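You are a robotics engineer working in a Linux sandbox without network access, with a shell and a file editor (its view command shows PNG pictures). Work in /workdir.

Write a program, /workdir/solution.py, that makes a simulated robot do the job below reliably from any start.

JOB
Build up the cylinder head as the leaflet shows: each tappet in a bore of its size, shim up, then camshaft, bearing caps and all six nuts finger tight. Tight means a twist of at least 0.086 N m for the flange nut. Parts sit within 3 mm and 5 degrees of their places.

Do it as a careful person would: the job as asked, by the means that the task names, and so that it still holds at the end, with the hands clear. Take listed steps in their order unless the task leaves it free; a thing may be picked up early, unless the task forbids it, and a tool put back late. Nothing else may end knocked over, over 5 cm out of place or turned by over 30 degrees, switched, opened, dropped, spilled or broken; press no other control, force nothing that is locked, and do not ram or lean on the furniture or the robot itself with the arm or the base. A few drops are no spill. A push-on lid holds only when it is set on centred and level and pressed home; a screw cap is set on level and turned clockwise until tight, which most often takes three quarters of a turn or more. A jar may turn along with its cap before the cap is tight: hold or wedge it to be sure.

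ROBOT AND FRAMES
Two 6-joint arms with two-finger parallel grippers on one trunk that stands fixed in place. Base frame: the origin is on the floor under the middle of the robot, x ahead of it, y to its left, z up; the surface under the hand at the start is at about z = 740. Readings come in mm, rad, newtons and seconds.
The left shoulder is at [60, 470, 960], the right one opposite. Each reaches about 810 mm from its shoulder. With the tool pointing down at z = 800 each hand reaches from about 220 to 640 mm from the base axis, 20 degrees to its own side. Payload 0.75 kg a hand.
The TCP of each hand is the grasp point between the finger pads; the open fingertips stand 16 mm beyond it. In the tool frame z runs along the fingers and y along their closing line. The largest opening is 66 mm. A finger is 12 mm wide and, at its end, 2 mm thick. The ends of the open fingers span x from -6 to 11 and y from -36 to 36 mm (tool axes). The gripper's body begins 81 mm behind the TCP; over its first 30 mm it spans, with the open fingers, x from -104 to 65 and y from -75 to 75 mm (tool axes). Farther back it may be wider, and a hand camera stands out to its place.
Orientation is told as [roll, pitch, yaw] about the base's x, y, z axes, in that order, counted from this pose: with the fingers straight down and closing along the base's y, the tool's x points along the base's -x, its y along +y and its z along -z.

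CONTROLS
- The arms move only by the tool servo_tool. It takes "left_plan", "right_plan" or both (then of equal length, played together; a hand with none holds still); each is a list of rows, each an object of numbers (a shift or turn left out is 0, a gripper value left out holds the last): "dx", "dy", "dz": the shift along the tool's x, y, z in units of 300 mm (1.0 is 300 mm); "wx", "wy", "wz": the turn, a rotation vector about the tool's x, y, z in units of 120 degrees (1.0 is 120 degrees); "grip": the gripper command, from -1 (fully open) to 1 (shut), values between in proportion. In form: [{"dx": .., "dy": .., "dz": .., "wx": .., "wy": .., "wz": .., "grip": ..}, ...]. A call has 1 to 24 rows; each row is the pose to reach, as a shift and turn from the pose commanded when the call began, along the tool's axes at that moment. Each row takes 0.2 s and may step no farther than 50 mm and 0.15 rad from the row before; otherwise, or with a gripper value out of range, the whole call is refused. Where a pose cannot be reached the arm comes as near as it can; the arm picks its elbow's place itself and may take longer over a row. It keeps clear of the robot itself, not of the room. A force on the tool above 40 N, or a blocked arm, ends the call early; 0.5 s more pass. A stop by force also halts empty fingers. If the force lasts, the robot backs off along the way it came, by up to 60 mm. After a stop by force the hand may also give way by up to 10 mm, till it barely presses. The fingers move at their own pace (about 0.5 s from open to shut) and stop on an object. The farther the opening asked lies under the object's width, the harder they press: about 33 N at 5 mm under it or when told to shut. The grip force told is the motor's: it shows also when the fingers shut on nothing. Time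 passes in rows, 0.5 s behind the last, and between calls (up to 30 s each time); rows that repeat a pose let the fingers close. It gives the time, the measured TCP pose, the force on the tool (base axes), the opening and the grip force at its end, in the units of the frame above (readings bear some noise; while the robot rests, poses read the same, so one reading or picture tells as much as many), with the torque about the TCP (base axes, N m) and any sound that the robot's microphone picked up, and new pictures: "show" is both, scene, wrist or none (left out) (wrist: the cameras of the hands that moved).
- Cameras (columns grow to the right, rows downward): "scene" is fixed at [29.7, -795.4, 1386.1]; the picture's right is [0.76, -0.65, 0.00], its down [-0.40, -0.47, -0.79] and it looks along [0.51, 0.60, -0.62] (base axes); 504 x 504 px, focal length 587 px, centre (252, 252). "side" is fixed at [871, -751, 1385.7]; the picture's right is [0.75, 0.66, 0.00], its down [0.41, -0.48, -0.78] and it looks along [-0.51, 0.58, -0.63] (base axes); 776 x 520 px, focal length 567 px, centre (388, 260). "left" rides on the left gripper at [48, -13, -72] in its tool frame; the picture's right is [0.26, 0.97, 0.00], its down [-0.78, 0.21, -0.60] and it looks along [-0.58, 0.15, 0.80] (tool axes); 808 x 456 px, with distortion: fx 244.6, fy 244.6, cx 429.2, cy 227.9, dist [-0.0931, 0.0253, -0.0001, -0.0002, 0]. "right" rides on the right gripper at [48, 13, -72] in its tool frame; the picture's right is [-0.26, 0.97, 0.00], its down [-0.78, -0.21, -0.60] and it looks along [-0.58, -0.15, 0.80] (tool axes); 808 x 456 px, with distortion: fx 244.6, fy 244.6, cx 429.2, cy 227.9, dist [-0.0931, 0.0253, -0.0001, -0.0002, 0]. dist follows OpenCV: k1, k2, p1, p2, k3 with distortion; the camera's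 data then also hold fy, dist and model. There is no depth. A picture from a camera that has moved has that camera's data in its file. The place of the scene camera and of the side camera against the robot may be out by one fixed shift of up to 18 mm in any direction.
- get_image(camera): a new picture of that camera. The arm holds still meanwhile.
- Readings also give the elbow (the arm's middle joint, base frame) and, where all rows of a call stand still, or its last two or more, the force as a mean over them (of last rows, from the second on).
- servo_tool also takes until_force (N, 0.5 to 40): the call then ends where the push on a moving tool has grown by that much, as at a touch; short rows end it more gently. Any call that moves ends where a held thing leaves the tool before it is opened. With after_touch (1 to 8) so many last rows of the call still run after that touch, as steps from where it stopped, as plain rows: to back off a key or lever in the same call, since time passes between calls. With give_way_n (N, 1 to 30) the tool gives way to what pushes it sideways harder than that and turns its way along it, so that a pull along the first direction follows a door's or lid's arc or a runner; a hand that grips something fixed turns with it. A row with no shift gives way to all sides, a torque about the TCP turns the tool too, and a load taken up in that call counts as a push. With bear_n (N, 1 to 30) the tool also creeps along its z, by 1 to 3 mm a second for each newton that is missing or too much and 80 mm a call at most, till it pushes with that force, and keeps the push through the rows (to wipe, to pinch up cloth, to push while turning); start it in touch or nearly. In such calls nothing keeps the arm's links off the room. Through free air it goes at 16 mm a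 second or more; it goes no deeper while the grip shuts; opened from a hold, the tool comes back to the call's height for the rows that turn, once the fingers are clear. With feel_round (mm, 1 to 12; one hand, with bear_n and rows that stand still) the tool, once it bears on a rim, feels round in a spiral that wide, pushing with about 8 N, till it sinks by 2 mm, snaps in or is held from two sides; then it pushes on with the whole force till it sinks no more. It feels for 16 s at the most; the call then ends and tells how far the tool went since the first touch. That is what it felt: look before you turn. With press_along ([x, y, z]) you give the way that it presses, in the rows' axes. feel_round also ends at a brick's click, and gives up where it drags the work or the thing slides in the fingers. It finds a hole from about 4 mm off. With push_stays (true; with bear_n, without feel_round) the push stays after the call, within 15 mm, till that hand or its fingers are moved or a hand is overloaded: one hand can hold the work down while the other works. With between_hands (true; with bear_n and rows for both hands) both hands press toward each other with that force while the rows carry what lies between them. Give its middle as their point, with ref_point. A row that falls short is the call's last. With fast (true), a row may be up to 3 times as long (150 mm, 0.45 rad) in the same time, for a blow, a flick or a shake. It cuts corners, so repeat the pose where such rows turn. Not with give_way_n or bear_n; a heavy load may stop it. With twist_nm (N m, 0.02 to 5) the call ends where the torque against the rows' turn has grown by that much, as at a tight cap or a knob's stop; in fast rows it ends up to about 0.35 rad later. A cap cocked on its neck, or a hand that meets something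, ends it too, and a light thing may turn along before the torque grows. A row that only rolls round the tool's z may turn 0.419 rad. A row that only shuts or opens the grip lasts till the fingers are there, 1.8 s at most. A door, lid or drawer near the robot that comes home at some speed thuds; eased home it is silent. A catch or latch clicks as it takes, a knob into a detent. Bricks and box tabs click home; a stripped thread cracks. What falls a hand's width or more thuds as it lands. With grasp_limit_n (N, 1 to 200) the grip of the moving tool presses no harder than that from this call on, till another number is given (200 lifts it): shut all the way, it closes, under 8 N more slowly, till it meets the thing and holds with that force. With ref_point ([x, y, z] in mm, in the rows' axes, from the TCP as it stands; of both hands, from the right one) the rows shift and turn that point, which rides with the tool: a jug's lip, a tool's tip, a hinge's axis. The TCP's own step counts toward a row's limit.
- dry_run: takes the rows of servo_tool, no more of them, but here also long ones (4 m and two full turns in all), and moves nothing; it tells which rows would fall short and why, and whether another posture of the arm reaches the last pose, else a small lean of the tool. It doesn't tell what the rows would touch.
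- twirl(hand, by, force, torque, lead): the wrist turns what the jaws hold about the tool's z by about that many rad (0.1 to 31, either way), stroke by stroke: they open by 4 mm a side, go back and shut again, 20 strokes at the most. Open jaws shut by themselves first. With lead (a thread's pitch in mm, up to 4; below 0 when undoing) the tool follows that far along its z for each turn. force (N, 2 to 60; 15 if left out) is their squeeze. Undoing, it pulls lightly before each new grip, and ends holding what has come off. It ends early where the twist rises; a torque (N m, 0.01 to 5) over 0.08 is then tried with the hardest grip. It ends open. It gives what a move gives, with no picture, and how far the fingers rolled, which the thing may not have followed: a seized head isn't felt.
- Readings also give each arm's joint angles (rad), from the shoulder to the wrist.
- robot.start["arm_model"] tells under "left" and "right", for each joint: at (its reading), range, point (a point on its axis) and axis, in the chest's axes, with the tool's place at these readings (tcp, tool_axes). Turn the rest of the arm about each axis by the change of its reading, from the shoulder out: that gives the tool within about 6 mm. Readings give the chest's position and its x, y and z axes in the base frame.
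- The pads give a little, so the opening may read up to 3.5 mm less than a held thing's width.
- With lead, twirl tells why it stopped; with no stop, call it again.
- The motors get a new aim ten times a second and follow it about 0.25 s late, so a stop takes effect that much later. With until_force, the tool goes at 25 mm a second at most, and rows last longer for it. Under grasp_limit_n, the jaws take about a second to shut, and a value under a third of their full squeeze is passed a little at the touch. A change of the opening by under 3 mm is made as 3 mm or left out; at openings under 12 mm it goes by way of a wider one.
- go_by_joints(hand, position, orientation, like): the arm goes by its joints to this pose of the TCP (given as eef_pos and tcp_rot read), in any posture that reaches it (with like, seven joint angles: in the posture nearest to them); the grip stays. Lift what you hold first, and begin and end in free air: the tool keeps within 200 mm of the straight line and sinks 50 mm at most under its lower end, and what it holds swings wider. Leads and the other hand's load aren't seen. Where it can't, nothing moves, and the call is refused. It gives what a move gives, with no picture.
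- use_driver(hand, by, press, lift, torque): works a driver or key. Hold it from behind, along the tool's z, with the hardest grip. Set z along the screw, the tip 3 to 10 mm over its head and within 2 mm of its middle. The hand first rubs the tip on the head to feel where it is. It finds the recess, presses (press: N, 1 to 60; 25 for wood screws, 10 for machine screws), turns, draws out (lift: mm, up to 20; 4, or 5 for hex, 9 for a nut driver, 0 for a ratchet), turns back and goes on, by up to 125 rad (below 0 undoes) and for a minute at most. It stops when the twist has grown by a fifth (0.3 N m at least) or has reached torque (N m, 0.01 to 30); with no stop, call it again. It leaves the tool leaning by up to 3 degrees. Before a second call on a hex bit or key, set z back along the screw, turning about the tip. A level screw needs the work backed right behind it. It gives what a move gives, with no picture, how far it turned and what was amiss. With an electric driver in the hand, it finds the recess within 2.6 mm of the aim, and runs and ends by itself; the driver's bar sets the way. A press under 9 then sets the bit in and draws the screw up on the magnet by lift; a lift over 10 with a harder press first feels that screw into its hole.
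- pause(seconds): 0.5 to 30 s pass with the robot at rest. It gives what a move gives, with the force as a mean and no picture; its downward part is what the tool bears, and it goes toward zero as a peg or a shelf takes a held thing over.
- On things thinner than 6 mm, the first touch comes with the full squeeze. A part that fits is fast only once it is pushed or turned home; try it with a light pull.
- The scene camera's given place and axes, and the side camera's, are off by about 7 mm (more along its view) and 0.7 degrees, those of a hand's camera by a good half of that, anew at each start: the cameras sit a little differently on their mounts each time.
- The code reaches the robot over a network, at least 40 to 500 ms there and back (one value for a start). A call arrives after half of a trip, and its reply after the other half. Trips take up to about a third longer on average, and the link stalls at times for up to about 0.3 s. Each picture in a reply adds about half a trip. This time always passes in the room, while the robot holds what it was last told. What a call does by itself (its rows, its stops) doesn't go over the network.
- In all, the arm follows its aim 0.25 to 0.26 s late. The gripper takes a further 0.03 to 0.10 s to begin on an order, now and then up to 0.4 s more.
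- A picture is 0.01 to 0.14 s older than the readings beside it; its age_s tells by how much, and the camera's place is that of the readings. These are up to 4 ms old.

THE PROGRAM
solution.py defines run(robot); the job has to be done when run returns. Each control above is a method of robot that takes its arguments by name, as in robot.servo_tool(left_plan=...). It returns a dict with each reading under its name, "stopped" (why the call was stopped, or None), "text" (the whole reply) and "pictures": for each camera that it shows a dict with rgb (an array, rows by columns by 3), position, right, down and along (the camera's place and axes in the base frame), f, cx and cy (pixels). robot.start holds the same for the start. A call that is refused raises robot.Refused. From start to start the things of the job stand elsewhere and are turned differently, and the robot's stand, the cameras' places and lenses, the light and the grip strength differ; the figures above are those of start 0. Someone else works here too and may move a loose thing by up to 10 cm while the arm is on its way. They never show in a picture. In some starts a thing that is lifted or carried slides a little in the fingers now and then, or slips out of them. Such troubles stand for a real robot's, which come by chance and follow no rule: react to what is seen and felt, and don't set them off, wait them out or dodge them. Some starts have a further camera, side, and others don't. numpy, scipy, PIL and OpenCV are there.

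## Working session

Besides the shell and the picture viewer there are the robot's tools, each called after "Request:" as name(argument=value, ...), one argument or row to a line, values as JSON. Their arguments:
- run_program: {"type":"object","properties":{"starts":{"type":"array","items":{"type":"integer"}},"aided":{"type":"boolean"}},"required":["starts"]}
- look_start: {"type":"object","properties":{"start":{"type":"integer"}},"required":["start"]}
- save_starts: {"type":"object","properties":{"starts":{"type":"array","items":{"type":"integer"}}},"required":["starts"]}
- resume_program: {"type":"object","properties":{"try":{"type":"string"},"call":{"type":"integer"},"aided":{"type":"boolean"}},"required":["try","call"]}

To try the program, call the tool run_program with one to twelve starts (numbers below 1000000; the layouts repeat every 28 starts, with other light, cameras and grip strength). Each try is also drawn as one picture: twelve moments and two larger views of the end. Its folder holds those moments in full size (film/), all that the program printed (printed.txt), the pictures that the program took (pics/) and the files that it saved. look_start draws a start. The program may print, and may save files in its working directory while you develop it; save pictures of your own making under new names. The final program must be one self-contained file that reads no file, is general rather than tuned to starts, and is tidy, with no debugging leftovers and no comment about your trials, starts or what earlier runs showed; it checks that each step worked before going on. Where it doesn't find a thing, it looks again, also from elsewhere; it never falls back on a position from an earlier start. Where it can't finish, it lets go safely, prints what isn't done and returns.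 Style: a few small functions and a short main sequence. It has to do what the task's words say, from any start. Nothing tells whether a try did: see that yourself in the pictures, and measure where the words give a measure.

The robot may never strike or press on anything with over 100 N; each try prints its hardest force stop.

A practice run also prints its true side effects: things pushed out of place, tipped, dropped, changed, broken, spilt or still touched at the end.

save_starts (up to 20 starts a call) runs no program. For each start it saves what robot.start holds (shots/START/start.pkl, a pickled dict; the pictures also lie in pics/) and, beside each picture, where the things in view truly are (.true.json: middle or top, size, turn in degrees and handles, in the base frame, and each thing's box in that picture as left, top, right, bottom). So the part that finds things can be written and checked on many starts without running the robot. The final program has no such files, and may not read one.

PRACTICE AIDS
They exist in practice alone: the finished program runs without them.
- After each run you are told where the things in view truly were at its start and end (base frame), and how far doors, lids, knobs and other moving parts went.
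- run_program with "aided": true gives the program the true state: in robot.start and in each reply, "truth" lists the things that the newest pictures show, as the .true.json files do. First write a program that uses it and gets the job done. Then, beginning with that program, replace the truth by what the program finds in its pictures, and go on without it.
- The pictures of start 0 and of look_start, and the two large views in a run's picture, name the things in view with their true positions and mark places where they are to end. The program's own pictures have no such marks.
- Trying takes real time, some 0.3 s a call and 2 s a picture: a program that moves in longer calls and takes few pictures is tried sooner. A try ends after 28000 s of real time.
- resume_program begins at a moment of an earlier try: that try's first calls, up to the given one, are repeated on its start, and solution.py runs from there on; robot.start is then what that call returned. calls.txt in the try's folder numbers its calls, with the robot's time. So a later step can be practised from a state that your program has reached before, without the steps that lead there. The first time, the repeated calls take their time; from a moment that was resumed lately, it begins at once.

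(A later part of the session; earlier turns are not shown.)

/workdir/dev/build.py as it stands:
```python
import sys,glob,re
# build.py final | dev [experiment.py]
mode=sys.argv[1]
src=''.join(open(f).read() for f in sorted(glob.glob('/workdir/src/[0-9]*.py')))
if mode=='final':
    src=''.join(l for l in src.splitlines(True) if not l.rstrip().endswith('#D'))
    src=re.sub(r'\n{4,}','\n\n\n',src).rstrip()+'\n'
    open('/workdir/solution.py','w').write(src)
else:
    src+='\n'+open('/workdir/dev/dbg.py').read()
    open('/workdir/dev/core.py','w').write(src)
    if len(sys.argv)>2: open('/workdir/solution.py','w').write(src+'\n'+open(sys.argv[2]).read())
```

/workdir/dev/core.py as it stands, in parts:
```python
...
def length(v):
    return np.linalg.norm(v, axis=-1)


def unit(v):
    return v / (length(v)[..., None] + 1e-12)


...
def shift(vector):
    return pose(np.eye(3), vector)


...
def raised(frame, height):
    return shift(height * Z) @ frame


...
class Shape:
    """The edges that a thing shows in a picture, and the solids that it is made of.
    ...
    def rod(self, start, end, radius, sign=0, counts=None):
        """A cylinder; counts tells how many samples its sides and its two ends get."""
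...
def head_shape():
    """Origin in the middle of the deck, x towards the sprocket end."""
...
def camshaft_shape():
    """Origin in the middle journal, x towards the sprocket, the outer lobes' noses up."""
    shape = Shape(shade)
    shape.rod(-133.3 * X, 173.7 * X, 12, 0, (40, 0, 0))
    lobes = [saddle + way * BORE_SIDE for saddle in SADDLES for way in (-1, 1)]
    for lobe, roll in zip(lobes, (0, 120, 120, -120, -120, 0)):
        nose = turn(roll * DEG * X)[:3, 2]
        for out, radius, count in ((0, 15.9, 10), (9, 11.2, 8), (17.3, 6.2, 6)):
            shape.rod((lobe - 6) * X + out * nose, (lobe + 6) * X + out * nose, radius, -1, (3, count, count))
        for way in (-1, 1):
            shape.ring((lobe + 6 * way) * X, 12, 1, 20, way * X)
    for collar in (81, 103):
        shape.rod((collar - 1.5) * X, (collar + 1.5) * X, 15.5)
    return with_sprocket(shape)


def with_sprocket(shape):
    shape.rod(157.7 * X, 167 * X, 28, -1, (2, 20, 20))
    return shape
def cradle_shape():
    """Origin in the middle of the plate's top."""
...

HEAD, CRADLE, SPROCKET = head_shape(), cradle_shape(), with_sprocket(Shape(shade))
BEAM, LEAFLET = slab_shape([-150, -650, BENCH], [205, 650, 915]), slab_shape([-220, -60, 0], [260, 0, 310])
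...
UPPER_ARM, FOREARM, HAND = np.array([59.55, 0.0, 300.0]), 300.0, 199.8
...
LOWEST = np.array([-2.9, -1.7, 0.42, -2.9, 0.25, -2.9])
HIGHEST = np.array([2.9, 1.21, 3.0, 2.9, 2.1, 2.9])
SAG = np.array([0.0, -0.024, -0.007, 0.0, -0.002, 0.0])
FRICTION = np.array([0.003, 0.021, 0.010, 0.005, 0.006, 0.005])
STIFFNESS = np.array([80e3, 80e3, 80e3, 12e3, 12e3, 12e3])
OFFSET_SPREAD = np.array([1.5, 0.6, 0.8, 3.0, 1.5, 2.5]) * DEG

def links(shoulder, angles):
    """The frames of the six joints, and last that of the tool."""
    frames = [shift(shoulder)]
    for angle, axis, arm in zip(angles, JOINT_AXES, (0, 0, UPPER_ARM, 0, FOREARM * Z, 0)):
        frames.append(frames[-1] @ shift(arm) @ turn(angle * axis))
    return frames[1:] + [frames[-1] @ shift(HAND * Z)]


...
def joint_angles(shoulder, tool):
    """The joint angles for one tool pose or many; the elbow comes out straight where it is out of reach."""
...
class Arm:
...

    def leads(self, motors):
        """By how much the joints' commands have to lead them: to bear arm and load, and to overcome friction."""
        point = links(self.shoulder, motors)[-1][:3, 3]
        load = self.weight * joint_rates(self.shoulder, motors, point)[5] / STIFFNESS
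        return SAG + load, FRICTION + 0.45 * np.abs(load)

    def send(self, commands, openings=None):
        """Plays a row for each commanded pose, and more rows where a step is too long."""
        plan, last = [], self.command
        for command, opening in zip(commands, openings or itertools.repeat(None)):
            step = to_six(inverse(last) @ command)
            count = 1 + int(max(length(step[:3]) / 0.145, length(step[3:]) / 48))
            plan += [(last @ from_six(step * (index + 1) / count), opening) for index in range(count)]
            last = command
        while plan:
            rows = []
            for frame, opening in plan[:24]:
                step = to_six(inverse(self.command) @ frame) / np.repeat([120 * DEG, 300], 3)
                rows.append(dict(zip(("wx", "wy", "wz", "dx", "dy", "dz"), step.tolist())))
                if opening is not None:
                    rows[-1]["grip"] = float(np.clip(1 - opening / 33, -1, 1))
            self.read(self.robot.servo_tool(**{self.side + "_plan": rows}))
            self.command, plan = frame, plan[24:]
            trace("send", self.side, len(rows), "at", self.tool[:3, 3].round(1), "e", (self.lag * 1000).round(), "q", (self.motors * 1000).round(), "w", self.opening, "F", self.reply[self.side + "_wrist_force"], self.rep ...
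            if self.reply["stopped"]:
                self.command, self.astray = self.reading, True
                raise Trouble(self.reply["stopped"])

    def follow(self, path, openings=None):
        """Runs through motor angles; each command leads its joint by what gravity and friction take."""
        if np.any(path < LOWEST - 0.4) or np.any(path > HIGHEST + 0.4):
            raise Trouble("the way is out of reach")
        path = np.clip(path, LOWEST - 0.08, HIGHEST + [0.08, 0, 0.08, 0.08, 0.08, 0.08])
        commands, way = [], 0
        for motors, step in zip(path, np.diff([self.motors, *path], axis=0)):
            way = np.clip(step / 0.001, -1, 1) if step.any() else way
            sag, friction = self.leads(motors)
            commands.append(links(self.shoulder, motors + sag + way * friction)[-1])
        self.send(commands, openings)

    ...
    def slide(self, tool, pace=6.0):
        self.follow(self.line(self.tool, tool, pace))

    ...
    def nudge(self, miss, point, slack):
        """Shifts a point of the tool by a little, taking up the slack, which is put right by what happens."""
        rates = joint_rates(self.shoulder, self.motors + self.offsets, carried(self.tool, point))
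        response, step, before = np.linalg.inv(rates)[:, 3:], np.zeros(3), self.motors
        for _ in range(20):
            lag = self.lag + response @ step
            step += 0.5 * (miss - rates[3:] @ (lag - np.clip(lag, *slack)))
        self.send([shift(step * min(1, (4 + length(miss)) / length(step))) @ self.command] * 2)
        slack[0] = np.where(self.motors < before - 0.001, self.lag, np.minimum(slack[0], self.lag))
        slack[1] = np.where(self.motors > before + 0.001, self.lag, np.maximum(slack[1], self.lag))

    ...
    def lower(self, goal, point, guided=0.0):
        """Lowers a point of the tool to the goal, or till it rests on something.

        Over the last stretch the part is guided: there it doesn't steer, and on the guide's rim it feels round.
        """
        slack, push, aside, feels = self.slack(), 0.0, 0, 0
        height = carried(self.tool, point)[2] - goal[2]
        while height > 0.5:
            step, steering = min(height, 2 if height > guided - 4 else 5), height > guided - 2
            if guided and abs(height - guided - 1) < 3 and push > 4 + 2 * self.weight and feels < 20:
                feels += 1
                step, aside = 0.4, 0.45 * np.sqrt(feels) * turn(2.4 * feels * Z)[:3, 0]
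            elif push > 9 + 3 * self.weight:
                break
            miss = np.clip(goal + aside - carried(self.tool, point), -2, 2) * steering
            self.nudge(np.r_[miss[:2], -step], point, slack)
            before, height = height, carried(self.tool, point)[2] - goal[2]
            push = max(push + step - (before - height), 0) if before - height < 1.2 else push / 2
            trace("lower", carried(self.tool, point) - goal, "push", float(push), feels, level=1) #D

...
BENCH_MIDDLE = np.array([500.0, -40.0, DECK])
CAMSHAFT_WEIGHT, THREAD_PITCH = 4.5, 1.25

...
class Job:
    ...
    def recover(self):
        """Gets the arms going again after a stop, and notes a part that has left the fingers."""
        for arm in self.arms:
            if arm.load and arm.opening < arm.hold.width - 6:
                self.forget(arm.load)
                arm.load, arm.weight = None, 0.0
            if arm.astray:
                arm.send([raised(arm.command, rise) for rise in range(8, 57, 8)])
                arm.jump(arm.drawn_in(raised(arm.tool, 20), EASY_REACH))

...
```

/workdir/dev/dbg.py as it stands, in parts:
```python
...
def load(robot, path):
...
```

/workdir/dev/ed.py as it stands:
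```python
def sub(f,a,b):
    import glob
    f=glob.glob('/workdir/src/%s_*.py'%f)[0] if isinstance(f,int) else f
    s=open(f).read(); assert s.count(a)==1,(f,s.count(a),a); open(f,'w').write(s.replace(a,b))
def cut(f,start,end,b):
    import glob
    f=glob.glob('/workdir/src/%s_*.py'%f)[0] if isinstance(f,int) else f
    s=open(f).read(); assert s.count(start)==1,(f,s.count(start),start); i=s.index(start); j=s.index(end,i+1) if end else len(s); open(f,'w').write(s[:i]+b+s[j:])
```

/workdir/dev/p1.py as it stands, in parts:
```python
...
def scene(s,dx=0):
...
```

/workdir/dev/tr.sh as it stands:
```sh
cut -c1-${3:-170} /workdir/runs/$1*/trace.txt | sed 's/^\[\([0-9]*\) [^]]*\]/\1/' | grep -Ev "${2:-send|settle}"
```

```bash
cd /workdir && cat dev/dbg.py dev/lab.py; ls runs | tail -30; df -h /workdir; nproc; free -g
```

```text
import pickle as _pickle, time as _time, os as _os
np.set_printoptions(precision=2, suppress=True, linewidth=250)
_LOG = open("trace.txt", "w") if _os.path.exists("solution.py") and "runs" in _os.getcwd() else None
_STATE = dict(calls=0, t0=_time.time(), time=0, pics=0)
def _plain(x):
    if isinstance(x, (float, np.floating)): return round(float(x), 2)
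    if isinstance(x, np.integer): return int(x)
    if isinstance(x, np.ndarray): return "[" + " ".join("%g" % round(float(v), 1) for v in x.ravel()) + "]"
    if isinstance(x, (tuple, list)): return type(x)(_plain(v) for v in x) if type(x) in (tuple, list) else x
    return x
def trace(*a, level=0):
    if _LOG:
        print(f"[{_STATE['calls']} {_STATE['time']:.0f}s c{_time.process_time():.0f}]" + "  " * level, *[_plain(x) for x in a], file=_LOG, flush=True)
class Spy:
    def __init__(s, robot): s.robot, s.start, s.Refused, s.truth = robot, robot.start, robot.Refused, robot.start.get("truth")
    def __getattr__(s, name):
        if _STATE["calls"] > _STATE.get("last", 1e9) + 100: raise SystemExit("too many calls")
        def call(**kw):
            r = getattr(s.robot, name)(**kw); _STATE["calls"] += 1; _STATE["time"] = r.get("time", _STATE["time"])
            if r.get("truth"): s.truth = _STATE["truth"] = r["truth"]
            if r.get("pictures"): _STATE["pics"] = _STATE["calls"]
            if any("reach" in k for k in r): trace("!! reach", [k for k in r if "reach" in k])
            if r.get("stopped"): trace("!! stopped", r["stopped"])
            if "sound" in r.get("text", "") or "heard" in r.get("text", ""): trace("!! sound", [l for l in r["text"].split("\n") if "sound" in l or "heard" in l])
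            return r
        return call
def deviation(a, b): return (to_six(inverse(a) @ b) * [57.3, 57.3, 57.3, 1, 1, 1]).round(1)
def tilt_of(h): return round(np.degrees(np.arctan2(-h.tool[2,0],-h.tool[2,2])))
def versus(part):
    c = carried(part.frame, (part.kind.shape.low + part.kind.shape.high) / 2)
    t = [t for t in _STATE.get("truth") or [] if t["name"] == part.kind.name]
    if not t: return ""
    t = min(t, key=lambda t: length(t["centre"] - c))
    return "TRUE %s yaw %s tilt %s off %s" % (t["centre"], t["yaw"], t["tilt"], (c - t["centre"]).round(1))
def keep(tag, view, arm, job, part=None, match=None, **more):
    d = dict(tag=tag, call=_STATE["calls"], jpg=cv2.imencode(".png", view.rgb)[1], camera=view.camera, focal=view.focal, centre=view.centre, lens=view.lens,
             tool=arm.tool, opening=arm.opening, side=arm.side, head=job.scene.head, cradle=job.scene.cradle, parts=[(KINDS.index(p.kind) if 0 else p.kind.name, p.frame) for p in job.scene.parts],
             kind=part and part.kind.name, guess=part and part.frame, frame=match and match.frame, truth=_STATE.get("truth"), more=more)
    with open("views%02d.pkl" % (_STATE["calls"] // 150), "ab") as f: _pickle.dump(d, f)
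def kept(folder, lo=0, hi=9999):
    import glob
    out = []
    for name in sorted(glob.glob(folder + "/views*.pkl")):
      with open(name, "rb") as f:
        while True:
            try: d = _pickle.load(f)
            except EOFError: break
            if not lo <= d.get("call", 0) <= hi: continue
            v = View(dict(rgb=cv2.imdecode(d["jpg"], 1), f=d["focal"][0], fy=d["focal"][1], cx=d["centre"][0] + .5, cy=d["centre"][1] + .5, dist=d["lens"]), d["camera"])
            if "tool" in d: v.blinds = [(finger_shape(d["opening"]), d["tool"])]
            if "parts" in d: v.blinds += [(HEAD, d["head"])] + [(KIND[n].shape, F) for n, F in d["parts"]]
            v.info = d; out.append(v)
    return out
def drawn(view, items, k=1, box=None):
    im = cv2.resize(view.rgb[..., ::-1], None, fx=k, fy=k, interpolation=cv2.INTER_CUBIC)
    for shape, frame in items:
        for p in view.edges(shape, frame)[1]:
            cv2.circle(im, tuple((((p + .5) * k - .5) * 16).round().astype(int).tolist()), 12 if k < 2 else 20, (255, 0, 255), -1, cv2.LINE_AA, 4)
    if box is not None:
        c = np.clip(view.pixels(np.array(box[0], float)), box[1], view.size - box[1]); x0, y0 = ((c - box[1]) * k).astype(int); n = int(2 * box[1] * k)
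        im = im[y0:y0 + n, x0:x0 + n].copy()
    return im
KIND = {k.name: k for k in KINDS}
def save(job, name):
    d = dict(arms=[{k: getattr(a, k) for k in ("offsets", "command", "mount", "astray")} for a in job.arms], head=job.scene.head, cradle=job.scene.cradle, job={k: getattr(job, k) for k in ("last_seen", "lost", "cradle_score")}, firsts=[(k.name, f) for k, f in job.scene.first_places],
             parts=[{**vars(p), "kind": p.kind.name, "seat": next((i for i, s in enumerate(SEATS) if s is p.seat), None)} for p in job.scene.parts], calls=_STATE["calls"])
    _pickle.dump(d, open("%s.pkl" % name, "wb")); trace("SAVED", name, _STATE["calls"])
def load(robot, path):
    d = _pickle.load(open(path, "rb"))
    robot.start.setdefault("pictures", {})
    for s in ("left", "right"): robot.start["pictures"].setdefault(s, dict(right=X, down=Y, along=Z, position=Z))
    job = Job(robot); arms = job.arms; _STATE["calls"] = d["calls"]
    for a, v in zip(arms, d["arms"]): vars(a).update(v)
    job.scene.head = d["head"]; job.scene.cradle = d["cradle"]; vars(job).update(d["job"]); job.scene.first_places = [(KIND[k], f) for k, f in d["firsts"]]
    for v in d["parts"]:
        p = Part(KIND[v["kind"]], v["frame"]); vars(p).update({**v, "kind": p.kind, "seat": None if v["seat"] is None else SEATS[v["seat"]]}); job.scene.parts.append(p)
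    return job
def _troubled(job, trouble):
    _STATE["troubles"] = _STATE.get("troubles", 0) + 1
    r = job.arms[0].robot.get_image(camera="scene")
    if _STATE["troubles"] > _STATE.get("most", 12) or _STATE["calls"] > _STATE.get("last", 2000): raise SystemExit("too many troubles")
Job.troubled = _troubled
def things(truth, name):
    return sorted({tuple(t["centre"]): t for t in truth if name in t["name"]}.values(), key=lambda t: t["centre"])
009_start7
010_start0
011_start0
012_start0
012_start24
012_start27
013_start24
014_start24
015_start24
016_start24
017_start24
018_start24
019_start24
020_start24
021_start24
022_start0
022_start16
022_start24
022_start7
023_start0
023_start16
023_start24
023_start7
024_start0
024_start1
024_start21
024_start23
024_start4
024_start9
025_start1
Filesystem      Size  Used Avail Use% Mounted on
/dev/vda        252G  2.1G   80G   3% /
2
               total        used        free      shared  buff/cache   available
Mem:               3           0           3           0           0           3
Swap:              0           0           0
```

```bash
cd /workdir && for r in runs/025*; do echo $r; ls $r; done; cat dev/f3.py
```

```text
runs/025_start1
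calls.txt
cam.pkl
film.png
printed.txt
solution.py
trace.txt
views.pkl
import sys; sys.path.insert(0,'/workdir/dev')
from f2 import *
def torq(q):
    L=links(np.zeros(3),q)
    return np.array([joint_rates(np.zeros(3),q,L[i][:3,3])[5]*(np.arange(6)<i) for i in (2,4,6)])
D=[]
for run in sys.argv[1:]:
    stopped=set()
    for s in sends(run):
        if s['stop']: stopped.add(s['side'])
        if s['side'] in stopped: continue
        s['T']=torq(s['q']/1000);s['id']=run[4:]+s['side'][0];D.append(s)
ids=sorted({s['id'] for s in D})
for j in range(6):
    S=[s for s in D if abs(s['dq'][j])>10 and s['rows']<9 and not s['load']]
    t=np.array([s['T'][:,j]@[8.5,8,3.9] for s in S])/1000;w=np.array([np.sign(s['dq'][j]) for s in S]);e=np.array([s['e'][j] for s in S])
    A=np.c_[t,w,w*np.abs(t)];k=np.ones(len(e),bool)
    for _ in range(4):
        x=np.linalg.lstsq(A[k],e[k],rcond=None)[0];r=e-A@x;k=np.abs(r)<2.5*r[k].std()
    print(j,len(S),'mrad/Nm, friction, per Nm',x.round(2),'sd',r[k].std().round(1),'all',r.std().round(1))
    if j in(1,2):
        I=np.array([s['id'] for s in S]);print('    ',[(i,round(np.median(r[(I==i)&(w<0)])),round(np.median(r[(I==i)&(w>0)]))) for i in ids if ((I==i)&(w<0)).sum()>1])
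    L=[s for s in D if s['load'] and abs(s['dq'][j])>10]
    if j in(1,2,3,4): print('    W',[round((s['e'][j]-x[1]*np.sign(s['dq'][j]))/(x[0]+x[2]*np.sign(s['dq'][j])*np.sign(s['T'][2,j]))*1000/s['T'][2,j]-s['T'][:,j]@[8.5,8,3.9]/s['T'][2,j],1) for s in L if abs(s['T'][2,j])>30])
```

```bash
cd /workdir && sh dev/tr.sh 024_start0 "xxxx" 175 | awk '/PLAN camshaft/{f=1} f{print} /SAVED seat6/{exit}' | cut -c1-165 | sed 's/  */ /g' | head -70; sh dev/tr.sh 025_start1 " M " 175 | tail -24 | sed 's/  */ /g'
```

```text
408 PLAN camshaft [327.8 -141.2 778.2] right 1.33 tilt 0
409 send right 1 at [495.3 -93.5 874.1] e [0 -51 -6 -1 0 4] q [653 659 1241 196 922 -596] w 65.5 F [4.7, 3.9, -0.8] 
409 cross right 920 [324.6 -111.9 830.6]
410 send right 4 at [497.1 -94 918.6] e [0 -54 -5 3 -4 3] q [652 620 1155 175 1050 -569] w 65.5 F [0.4, -0.2, -4.3] 
411 send right 5 at [325.9 -111.8 922.1] e [5 -44 8 -5 -1 2] q [991 305 1635 -156 1096 -484] w 65.5 F [4.1, 6.0, -0.6] 
412 send right 10 at [325.3 -112.4 829.7] e [1 -4 0 -1 -3 2] q [992 449 1753 -191 839 -429] w 65.5 F [0.0, 1.2, 2.7] 
413 locate (119, 0.56) [-0.6 0.5 0.1 0.5 0.5 0.9]
414 send right 1 at [324.9 -112.5 828.2] e [1 -6 -2 -0 2 0] q [993 451 1755 -192 835 -427] w 54.6 F [0.6, 1.8, 1.9] 
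415 send right 6 at [324.9 -111.1 796.2] e [5 -1 -1 -6 2 9] q [998 518 1770 -221 752 -394] w 54.6 F [0.3, 1.0, 2.6] 
416 locate (87, 0.43) [1.6 -0.1 0.1 0.3 -0.2 -0.5]
416 centre [-0.9 -0 -10.3]
417 send right 2 at [323.6 -111.2 793.9] e [6 -0 -11 -8 7 12] q [1000 523 1771 -218 751 -396] w 54.6 F [-0.2, -1.8, 1.7] 
417 lower [-0.4 -0.1 8] push 0.0 0
418 send right 2 at [326.5 -110.7 791.6] e [1 -5 -10 -4 5 4] q [996 535 1758 -219 757 -399] w 54.6 F [-3.1, -5.6, 1.4] 
418 lower [2.4 0.3 5.7] push 0.0 0
419 send right 2 at [324.9 -109.5 789.9] e [6 -5 4 -10 -3 13] q [999 537 1762 -220 747 -393] w 54.6 F [0.8, 1.7, 2.0] 
419 lower [0.8 1.6 4] push 0.0 0
420 send right 2 at [323.4 -111.3 787.7] e [2 -6 4 -11 -5 12] q [1000 537 1771 -220 740 -393] w 54.6 F [1.4, 2.2, 1.7] 
420 lower [-0.7 -0.3 1.8] push 0.0 0
421 send right 2 at [324.1 -110.9 786.1] e [1 -6 -8 -6 2 7] q [1000 545 1764 -222 744 -393] w 54.6 F [-4.1, -5.1, 0.6] 
421 lower [0 0.1 0.2] push 0.0 0
422 locate (78, 0.4) [-0.6 -0.2 -0 0 0.3 -0.6]
422 grasp error [-0.7 -0.4 0.3 0 0.4 0.6] TRUE [334.0, -122.0, 780.0] yaw -93.0 tilt 0 off [-5.8 1.9 -2. ]
423 send right 3 at [324.1 -110.8 786.2] e [0 -7 -6 -5 -2 4] q [1000 546 1762 -223 748 -390] w 39.3 F [-1.4, -2.8, 1.6] 
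423 shut 39.3 38.36
424 send right 1 at [326.6 -107.2 793.5] e [1 -70 -19 -4 3 -1] q [999 532 1756 -221 748 -394] w 39.3 F [0.2, 1.0, -14.1] 
425 send right 6 at [331.1 -98.6 839.5] e [1 -72 -14 -7 -3 3] q [999 451 1713 -195 838 -430] w 39.3 F [0.6, 2.4, -14.2] 
426 in hand (83, 0.42) [-0.2 0.5 -0.4 0 -0.4 -0.8] w 39.3
426 STOP seat [495.2 -158.2 841.8] lean 0.0 hand 10.0
426 cross right 940 [490.7 -129.1 887.5]
427 send right 9 at [334.5 -93 953.9] e [3 -68 -19 -8 -3 2] q [996 291 1551 -152 1118 -500] w 39.3 F [1.1, 1.2, -13.7] 
428 send right 6 at [495.8 -126.3 945.8] e [1 -28 -12 -5 -8 -4] q [699 638 1005 -102 1337 -885] w 39.3 F [-8.5, -7.0, -10.4] 
429 send right 6 at [494.4 -128.7 887.1] e [3 -25 -1 -6 -14 2] q [702 673 1141 -123 1174 -862] w 39.3 F [1.5, 1.6, -6.7] 
430 in hand (85, 0.43) [0.8 0.2 -0.2 -0.1 -0.2 -0.6] w 39.3
430 head (76, 0.78) [-0.2 -0.3 -0 0.4 0.6 -0.1]
431 send right 5 at [493.1 -125.5 869.9] e [1 -72 -5 -4 -4 -3] q [709 673 1205 -130 1081 -837] w 39.3 F [8.7, 8.1, -10.5] 
432 in hand (81, 0.42) [-0.1 0.2 -0.5 0 -0.4 -0.8] w 39.3
432 head (99, 0.77) [-0.3 -0.2 -0 0 0.5 0.2]
432 centre [-3.1 -3.8 -3.8]
433 send right 2 at [490.7 -128.4 865.7] e [-3 -93 -8 -3 4 -10] q [707 675 1215 -129 1084 -837] w 39.3 F [11.3, 9.9, -11.8] 
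433 centre [-0.5 -0.8 0.1]
434 in hand (76, 0.39) [-0.7 0.2 -0.5 0 -0.3 -0.8] w 39.3
434 head (106, 0.76) [-0.3 -0.1 -0.1 0.1 0.5 0.3]
434 centre [-0.6 -0.7 0.1]
435 send right 2 at [488.6 -130 863.7] e [-3 -93 -12 -6 1 -1] q [707 673 1223 -126 1085 -846] w 39.3 F [8.5, 7.6, -13.8] 
435 centre [1.4 1 2.1]
436 send right 2 at [490.1 -130.7 863.8] e [0 -80 -14 -7 -8 1] q [704 674 1222 -126 1083 -847] w 39.3 F [2.6, 2.1, -12.8] 
436 lower [0.1 -1.6 13.5] push 2.03 0
437 send right 2 at [489.9 -128.9 861.4] e [3 -80 -6 -9 -5 7] q [706 674 1231 -126 1064 -844] w 39.3 F [9.6, 8.7, -10.7] 
437 lower [0.1 0.2 10.9] push 1.02 0
438 send right 2 at [489.6 -129.6 859] e [0 -79 -5 -10 -6 4] q [705 674 1239 -126 1055 -844] w 39.3 F [9.0, 8.9, -11.0] 
438 lower [-0.2 -0.4 8.5] push 0.51 0
439 send right 2 at [488.6 -130 853.2] e [-1 -74 -5 -12 -7 8] q [705 675 1259 -125 1029 -844] w 39.3 F [8.4, 8.0, -10.5] 
439 lower [-1.1 -0.8 2.6] push 0.25 0
440 send right 2 at [489.1 -130 850.5] e [-2 -71 -3 -7 -5 9] q [706 675 1270 -131 1012 -843] w 39.3 F [9.1, 9.0, -9.7] 
440 lower [-0.4 -0.7 -0.1] push 0.13 0
441 in hand (69, 0.41) [-1.4 -0.3 -0.5 0 -0.4 -0.9] w 39.3
441 head (110, 0.66) [-0.4 -0.1 0.1 -0 0.4 -0.1]
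441 lowered [-3 -0.5 0.2 -0.6 0.6 0.4]
442 send right 4 at [489 -129.9 850.4] e [-1 -24 -8 1 -1 -3] q [706 675 1270 -132 1011 -839] w 56.2 F [-0.8, -1.0, -0.3] 
443 send right 6 at [490.3 -128.7 884] e [0 -55 -4 3 -2 -2] q [706 642 1212 -124 1104 -856] w 56.2 F [0.5, -0.2, -4.8] 
444 head (154, 0.85) [-0.2 -0.2 0.1 0.1 0.5 -0.3]
444 inspect (113, 0.59) [-0.4 0.4 0.2 -0.6 -0.3 1.1] TRUE [500.0, -142.0, 842.0] yaw -90.0 tilt 1 off [-4.6 3.3 -0.8]
444 SAVED seat6 444
91 send right 2 at [548.9 -128.1 775] e [-3 -143 -16 -1 -5 3] q [595 1038 824 19 1172 -952] w 33.6 F [-10.1, -5.9, -5.2] stopped in row 2 (right hand): the arm 
91 T time: 169.9
left_eef_pos: [333.2, 425.2, 1037.0]
left_tcp_rot: [-0.038, -0.394, 0.014]
left_wrist_force: [1.3, 0.6, 1.8]
left_moment: [-0.04, 0.19, -0.04]
left_grip_width: 66.1
left_finger_force: 0.0
left_joint angles: [0.192, -0.525, 0.0, 2.19, -0.047, 1.082, 0.211]
left_elbow: [-37.1, 489.0, 1249.1]
right_eef_pos: [552.7, -132.1, 776.5]
right_tcp_rot: [-0.077, -0.077, 1.544]
right_wrist_force: [-10.1, -5.9, -5.2]
right_moment: [0.02, -0.13, 0.09]
right_grip_width: 33.6
right_finger_force: 25.1
right_joint angles: [0.595, 1.038, 0.0, 0.824, 0.017, 1.173, -0.953]
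right_elbow: [298.9, -308.1, 1061.1]
right joints allow a turn about the tool's z of: [4.014, -2.094]
chest position: [0.1, -0.0, 960.1]
chest axes: [[1.0, 0.0, -0.0001], [0.0, 1.0, 0.0], [0.0001, 0.0, 1.0]]
stops so far: 1
stopped in row 2 (right hand): the arm was blocked; the commanded pose is now the measured one
91 END
```

```bash
cd /workdir && sh dev/tr.sh 025_start1 " M " 175 | grep -E "^[0-9]" | tail -22 | sed 's/  */ /g' | cut -c1-140; sh dev/tr.sh 024_start1 "xxxx" 175 | awk '/PLAN camshaft/{f=1} f{print}' | grep -A12 " shut" | head -16 | cut -c1-150 | sed 's/  */ /g'; grep -i -m3 "camshaft" runs/025_start1/printed.txt | cut -c1-300; python3 -c "
import json,glob
for f in glob.glob('shots/1/pics/*scene*.true.json')[:1]:
    d=json.load(open(f));d=d if isinstance(d,list) else d.get('things',d)
    print([t for t in d if 'cam' in str(t)][:2])"
```

```text
75 locate (87, 0.43) [-0.8 0.2 0 0.5 -0.4 0.3]
75 grasp error [2.3 0.4 0.6 -1.3 -1.3 -0.8] TRUE [543.0, -148.0, 763.0] yaw -94.0 tilt 123 off [-3.6 4.8 -2.2]
76 send right 3 at [538.8 -135.9 770] e [-3 -15 2 1 -8 -0] q [595 1018 879 17 1175 -949] w 33.6 F [-10.4, -6.6, 1.3] 
76 shut 33.6 31.8
77 send right 2 at [539.4 -135.7 770.2] e [-2 -19 -1 -1 -14 2] q [594 1022 869 19 1182 -951] w 33.6 F [-13.0, -10.0, 0.0] 
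78 send right 2 at [541.1 -134.5 770.1] e [-2 -24 -4 0 -12 2] q [594 1027 861 18 1179 -951] w 33.6 F [-13.8, -7.9, -3.3] 
79 send right 2 at [541.9 -134.3 770.2] e [-2 -24 -17 -0 -7 3] q [594 1026 861 19 1175 -952] w 33.6 F [-12.9, -8.8, -3.4] 
80 send right 2 at [544.1 -133 771.1] e [-1 -26 -21 -0 -4 1] q [593 1029 853 18 1172 -950] w 33.6 F [-13.6, -7.6, -5.4] 
81 send right 2 at [547.7 -129.1 774.7] e [-3 -33 -8 -0 -8 5] q [595 1036 828 18 1176 -954] w 33.6 F [-7.7, -3.7, -0.9] 
82 send right 2 at [548.8 -127.9 776.4] e [-3 -30 -21 -1 -2 1] q [596 1032 829 19 1169 -951] w 33.6 F [-11.9, -8.2, -7.0] 
83 send right 2 at [550.3 -126.9 779.4] e [-4 -44 -7 0 -11 -2] q [596 1034 816 18 1178 -948] w 33.6 F [-9.9, -6.8, -8.1] 
84 send right 2 at [550.8 -127.1 779.1] e [-4 -54 -12 2 -4 -0] q [596 1033 821 17 1171 -949] w 33.6 F [-5.3, -3.7, -9.7] 
85 send right 2 at [550.8 -127.1 779.2] e [-4 -66 -12 2 -4 -0] q [596 1032 821 17 1171 -949] w 33.6 F [5.2, 2.7, -11.4] 
86 send right 2 at [550.4 -127.2 777.1] e [-4 -79 -16 1 2 1] q [596 1034 825 17 1166 -950] w 33.6 F [9.9, 7.7, -11.5] 
87 send right 2 at [550.1 -127.3 777] e [-3 -91 -16 0 0 1] q [596 1034 824 18 1168 -950] w 33.6 F [4.0, 2.7, -13.9] 
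88 send right 2 at [549.9 -127.5 777.1] e [-3 -104 -15 0 -3 -1] q [595 1034 824 18 1170 -948] w 33.6 F [3.4, 2.6, -15.5] 
89 send right 2 at [550.2 -127.6 776.8] e [-3 -115 -18 2 2 0] q [596 1034 827 16 1166 -950] w 33.6 F [22.1, 14.6, -14.3] 
90 send right 2 at [550.4 -127.4 777.5] e [-4 -126 -17 3 1 -3] q [596 1033 825 15 1167 -947] w 33.6 F [21.9, 15.6, -16.9] 
91 !! stopped stopped in row 2 (right hand): the arm was blocked; the commanded pose is now the measured one
91 send right 2 at [548.9 -128.1 775] e [-3 -143 -16 -1 -5 3] q [595 1038 824 19 1172 -952] w 33.6 F [-10.1, -5.9, -5.2] stopped in row 2 (r
91 T time: 169.9
91 END
621 shut 33.6 31.8
622 send right 2 at [544.4 -131.7 779.5] e [0 -94 -3 -1 -7 1] q [595 1015 852 18 1182 -944] w 33.6 F [0.7, 0.5, -13.1] 
623 !! stopped stopped in row 6 (right hand): the arm was blocked; the commanded pose is now the measured one
623 send right 6 at [543.2 -131.6 792.4] e [-1 -143 -18 -1 2 -3] q [596 1016 805 20 1253 -942] w 33.6 F [1.4, 0.2, -6.1] stopped in row 6 (right h
623 TROUBLE stopped in row 6 (right hand): the arm was blocked; the commanded pose is now the measured one
625 send right 7 at [535.8 -137.3 806.1] e [0 -65 -14 -0 13 3] q [596 1019 750 19 1370 -942] w 33.6 F [1.6, 1.0, -13.7] 
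626 PLAN camshaft [528.5 -170.5 797.8] right 3.28 tilt -180
626 STOP seat [396.7 -108 841.8] lean 120.0 hand 10.0
626 cross right 940 [394.7 -78.7 890.1]
627 !! stopped stopped in row 7 (right hand): the arm was blocked; the commanded pose is now the measured one
627 send right 13 at [526.3 -143.3 822.3] e [-0 -112 -258 -1 277 -1] q [595 1022 690 23 1499 -942] w 33.6 F [1.3, 0.8, -6.3] stopped in row 7 (rig
627 TROUBLE stopped in row 7 (right hand): the arm was blocked; the commanded pose is now the measured one
629 send right 7 at [522.9 -145.5 857.5] e [-0 -26 -20 1 11 2] q [596 1022 576 22 1649 -940] w 33.6 F [-7.1, -4.4, -11.3] 
[{'name': 'camshaft', 'centre': [543.0, -148.0, 763.0], 'size': [307.0, 58.0, 58.0], 'yaw': -94.0, 'tilt': 123, 'foot_top_z': [716.0, 809.0], 'box': [274, 242, 388, 333]}]
```

```bash
cd /workdir/dev && cp -r ../src ../tmp/src_024 && cat > ../tmp/e1.py <<'EOF'
from ed import *
cut(4,'SAG = np.array','OFFSET_SPREAD','''ARM_WEIGHTS, SHOULDER_LIFTS = np.array([20.4, 11.9, 3.9]), 13.0
''')
cut(4,'    def leads(self, motors):','    def send(','''    def torque(self, motors):
        """The N m that upper arm, forearm, hand and load put on the shoulder."""
        frames = links(self.shoulder, motors)
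        reaches = np.diff([frame[:3, 3] @ frames[0][:3, 0] for frame in frames[::2]])
        return reaches @ (ARM_WEIGHTS + self.weight) / 1000

    def leads(self, motors):
        """By how much the joints' commands have to lead them: to bear arm and load, and to overcome friction."""
        torque = self.torque(motors)
        sag, friction = [0, -3.46 * torque, -7 - self.weight / 3, 0, -2, 0], [3, 13.3 + 1.05 * torque, 10, 5, 6, 5]
        return np.array([sag, friction]) / 1000

    def spared(self, path):
        """The path as the arm can go it: where the shoulder is too weak to rise, the elbow lifts the hand outward."""
        result = [self.motors]
        for motors in path:
            if motors[1] < result[-1][1] and self.torque(motors) > SHOULDER_LIFTS:
                *_, wrist, tool = links(self.shoulder, motors)
                forearm = (wrist - links(self.shoulder, [motors[0], *result[-1][1:]])[2])[:3, 3]
                outward = np.sqrt(FOREARM ** 2 - forearm[2] ** 2) - length(forearm[:2])
                motors = joint_angles(self.shoulder, shift(outward * unit(forearm * [1, 1, 0])) @ tool)
            result.append(motors)
        return np.array(result[1:])

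''')
sub(4,'''        path = np.clip(path, LOWEST - 0.08''','''        path = np.clip(self.spared(path), LOWEST - 0.08''')
sub(4,'''        self.send([shift(step * min(1, (4 + length(miss)) / length(step))) @ self.command] * 2)
''','''        lag = self.lag + response @ step * min(1, (4 + length(miss)) / length(step))
        self.send([links(self.shoulder, self.motors + np.maximum(lag, -0.1))[-1]] * 2)
''')
sub(4,'push > 4 + 2 * self.weight','push > 4 + 0.7 * self.weight')
sub(4,'push > 9 + 3 * self.weight','push > 9 + self.weight')
sub(7,'CAMSHAFT_WEIGHT, THREAD_PITCH = 4.5, 1.25','CAMSHAFT_WEIGHT, THREAD_PITCH = 13.0, 1.25')
sub(7,'''                arm.send([raised(arm.command, rise) for rise in range(8, 57, 8)])
''','''                arm.slide(raised(arm.tool, 40 + self.weight_of(arm)), 8)
'''.replace(' + self.weight_of(arm)',' + arm.weight'))
sub(2,'''        shape.rod((collar - 1.5) * X, (collar + 1.5) * X, 15.5)
    return with_sprocket(shape)


def with_sprocket(shape):
''','''        shape.rod((collar - 1.5) * X, (collar + 1.5) * X, 15.5)
''')
sub(2,'HEAD, CRADLE, SPROCKET = head_shape(), cradle_shape(), with_sprocket(Shape(shade))','HEAD, CRADLE = head_shape(), cradle_shape()')
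EOF
python3 ../tmp/e1.py 2>&1 || PYTHONPATH=. python3 ../tmp/e1.py; python3 build.py dev; python3 - <<'EOF'
import pickle
lay=pickle.load(open('/workdir/tmp/layouts2.pkl','rb'))
import json,glob
for s in range(28):
    H,th=lay[s]
    c=[t for t in th if t['name']=='camshaft'][0]
    names={}
    for f in glob.glob('/workdir/shots/%d/pics/*.true.json'%s):
        d=json.load(open(f));d=d if isinstance(d,list) else d.get('things',d)
        for t in d:
            if not any(k in t['name'] for k in('tappet','nut','cap','camshaft')): names[t['name']]=(t['centre'][:2],t.get('yaw'))
    print(s,H[:2,3].round(),c['centre'],c['yaw'],c['tilt'],names if s in(0,1,4) else '')
EOF
```

```text
Traceback (most recent call last):
  File "/workdir/dev/../tmp/e1.py", line 1, in <module>
    from ed import *
ModuleNotFoundError: No module named 'ed'
0 [ 500. -160.] [334.0, -122.0, 780.0] -93.0 0 {}
1 [ 400. -110.] [543.0, -148.0, 763.0] -94.0 123 {}
2 [450. -60.] [293.0, -45.0, 780.0] -93.0 0 
3 [ 500. -111.] [361.0, -143.0, 780.0] -92.0 0 
4 [451. -10.] [455.0, -244.0, 763.0] 175.0 34 {}
5 [ 500. -110.] [318.0, -101.0, 780.0] -84.0 0 
6 [550. -60.] [374.0, -35.0, 780.0] -99.0 0 
7 [500.  41.] [365.0, 62.0, 780.0] -89.0 0 
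8 [550. -60.] [371.0, -91.0, 780.0] -89.0 0 
9 [ 450. -110.] [274.0, -62.0, 780.0] -93.0 0 
10 [500.  40.] [327.0, 52.0, 780.0] -89.0 0 
11 [ 600. -110.] [458.0, -117.0, 780.0] -91.0 0 
12 [600. -10.] [413.0, 6.0, 780.0] -95.0 0 
13 [550. -60.] [380.0, -94.0, 780.0] -100.0 0 
14 [ 600. -110.] [430.0, -67.0, 780.0] -90.0 0 
15 [500.  39.] [352.0, 42.0, 780.0] -93.0 0 
16 [ 550. -110.] [392.0, -115.0, 780.0] -86.0 0 
17 [500. -10.] [338.0, 2.0, 780.0] -101.0 0 
18 [550. -12.] [351.0, -32.0, 780.0] -89.0 0 
19 [451. -63.] [285.0, -55.0, 780.0] -89.0 0 
20 [ 500. -111.] [340.0, -72.0, 780.0] -82.0 0 
21 [600.  40.] [464.0, 7.0, 780.0] -91.0 0 
22 [ 450. -110.] [284.0, -102.0, 780.0] -87.0 0 
23 [600. -61.] [434.0, -86.0, 780.0] -92.0 0 
24 [ 450. -160.] [284.0, -154.0, 780.0] -103.0 0 
25 [600. -11.] [428.0, 4.0, 780.0] -92.0 0 
26 [450. -61.] [301.0, -74.0, 780.0] -97.0 0 
27 [599.  -9.] [445.0, 21.0, 780.0] -86.0 0 
```

```bash
cd /workdir && python3 - <<'EOF'
import cv2,glob,numpy as np
ims=[cv2.imread(glob.glob('shots/%d/pics/*scene.png'%s)[0]) for s in (1,4)]
cv2.imwrite('tmp/z.png',cv2.resize(np.hstack([i[80:440] for i in ims]),None,fx=1.4,fy=1.4,interpolation=cv2.INTER_CUBIC))
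EOF
grep -h "cradle\|found camshaft" runs/024_start{0,1,4,9,23,21}/trace.txt | cut -c1-190
```

```text
[41 71s c20] found camshaft (214, 0.72) [0 -0.1 86.7 327.8 -141.2 778.2] TRUE [334.0, -122.0, 780.0] yaw -93.0 tilt 0 off [-5.2  1.  -1.8]
[44 75s c11] cradle (26, 1.0) [230.9 -119.2 751] 90.29
[48 83s c15] cradle (35, 1.0) [231.8 -121.1 751.1] 90.34
[61 117s c27] cradle (58, 1.0) [232.7 -119.9 750.3] 90.19
[67 135s c43] found camshaft (235, 0.74) [98.1 90.5 48.2 539.1 -163.9 760] TRUE [543.0, -148.0, 763.0] yaw -94.0 tilt 123 off [-2.6  4.3 -2.3]
[40 65s c8] cradle (61, 1.0) [279.4 -20.1 750.5] 89.25
[46 82s c30] found camshaft (160, 0.68) [-33.3 -0.9 -6.6 429.1 -246.1 762.1] TRUE [455.0, -244.0, 763.0] yaw 175.0 tilt 34 off [-5.8 -4.2  0. ]
[43 80s c11] cradle (39, 0.65) [270.6 -106.9 748.5] 87.52
[43 80s c18] found camshaft (188, 0.8) [0 -0.1 87.3 271.7 -77 779.1] TRUE [274.0, -62.0, 780.0] yaw -93.0 tilt 0 off [-1.5  5.2 -0.8]
[43 83s c18] found camshaft (214, 0.71) [-0.1 0.1 87.5 435 -108.9 780.6] TRUE [434.0, -86.0, 780.0] yaw -92.0 tilt 0 off [ 1.7 -2.7  0.6]
[42 76s c18] found camshaft (181, 0.76) [-1 1.2 -90 468.3 -8.2 779.5] TRUE [464.0, 7.0, 780.0] yaw -91.0 tilt 0 off [  4.2 -35.4  -0.5]
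[315 536s c67] cradle (34, 0.65) [468.2 -24.6 748.4] 89.79
[317 540s c69] cradle (38, 0.83) [469.3 -9.2 748.3] 89.68
[323 557s c73] cradle (36, 0.95) [468.2 -9.3 750.1] 89.42
```

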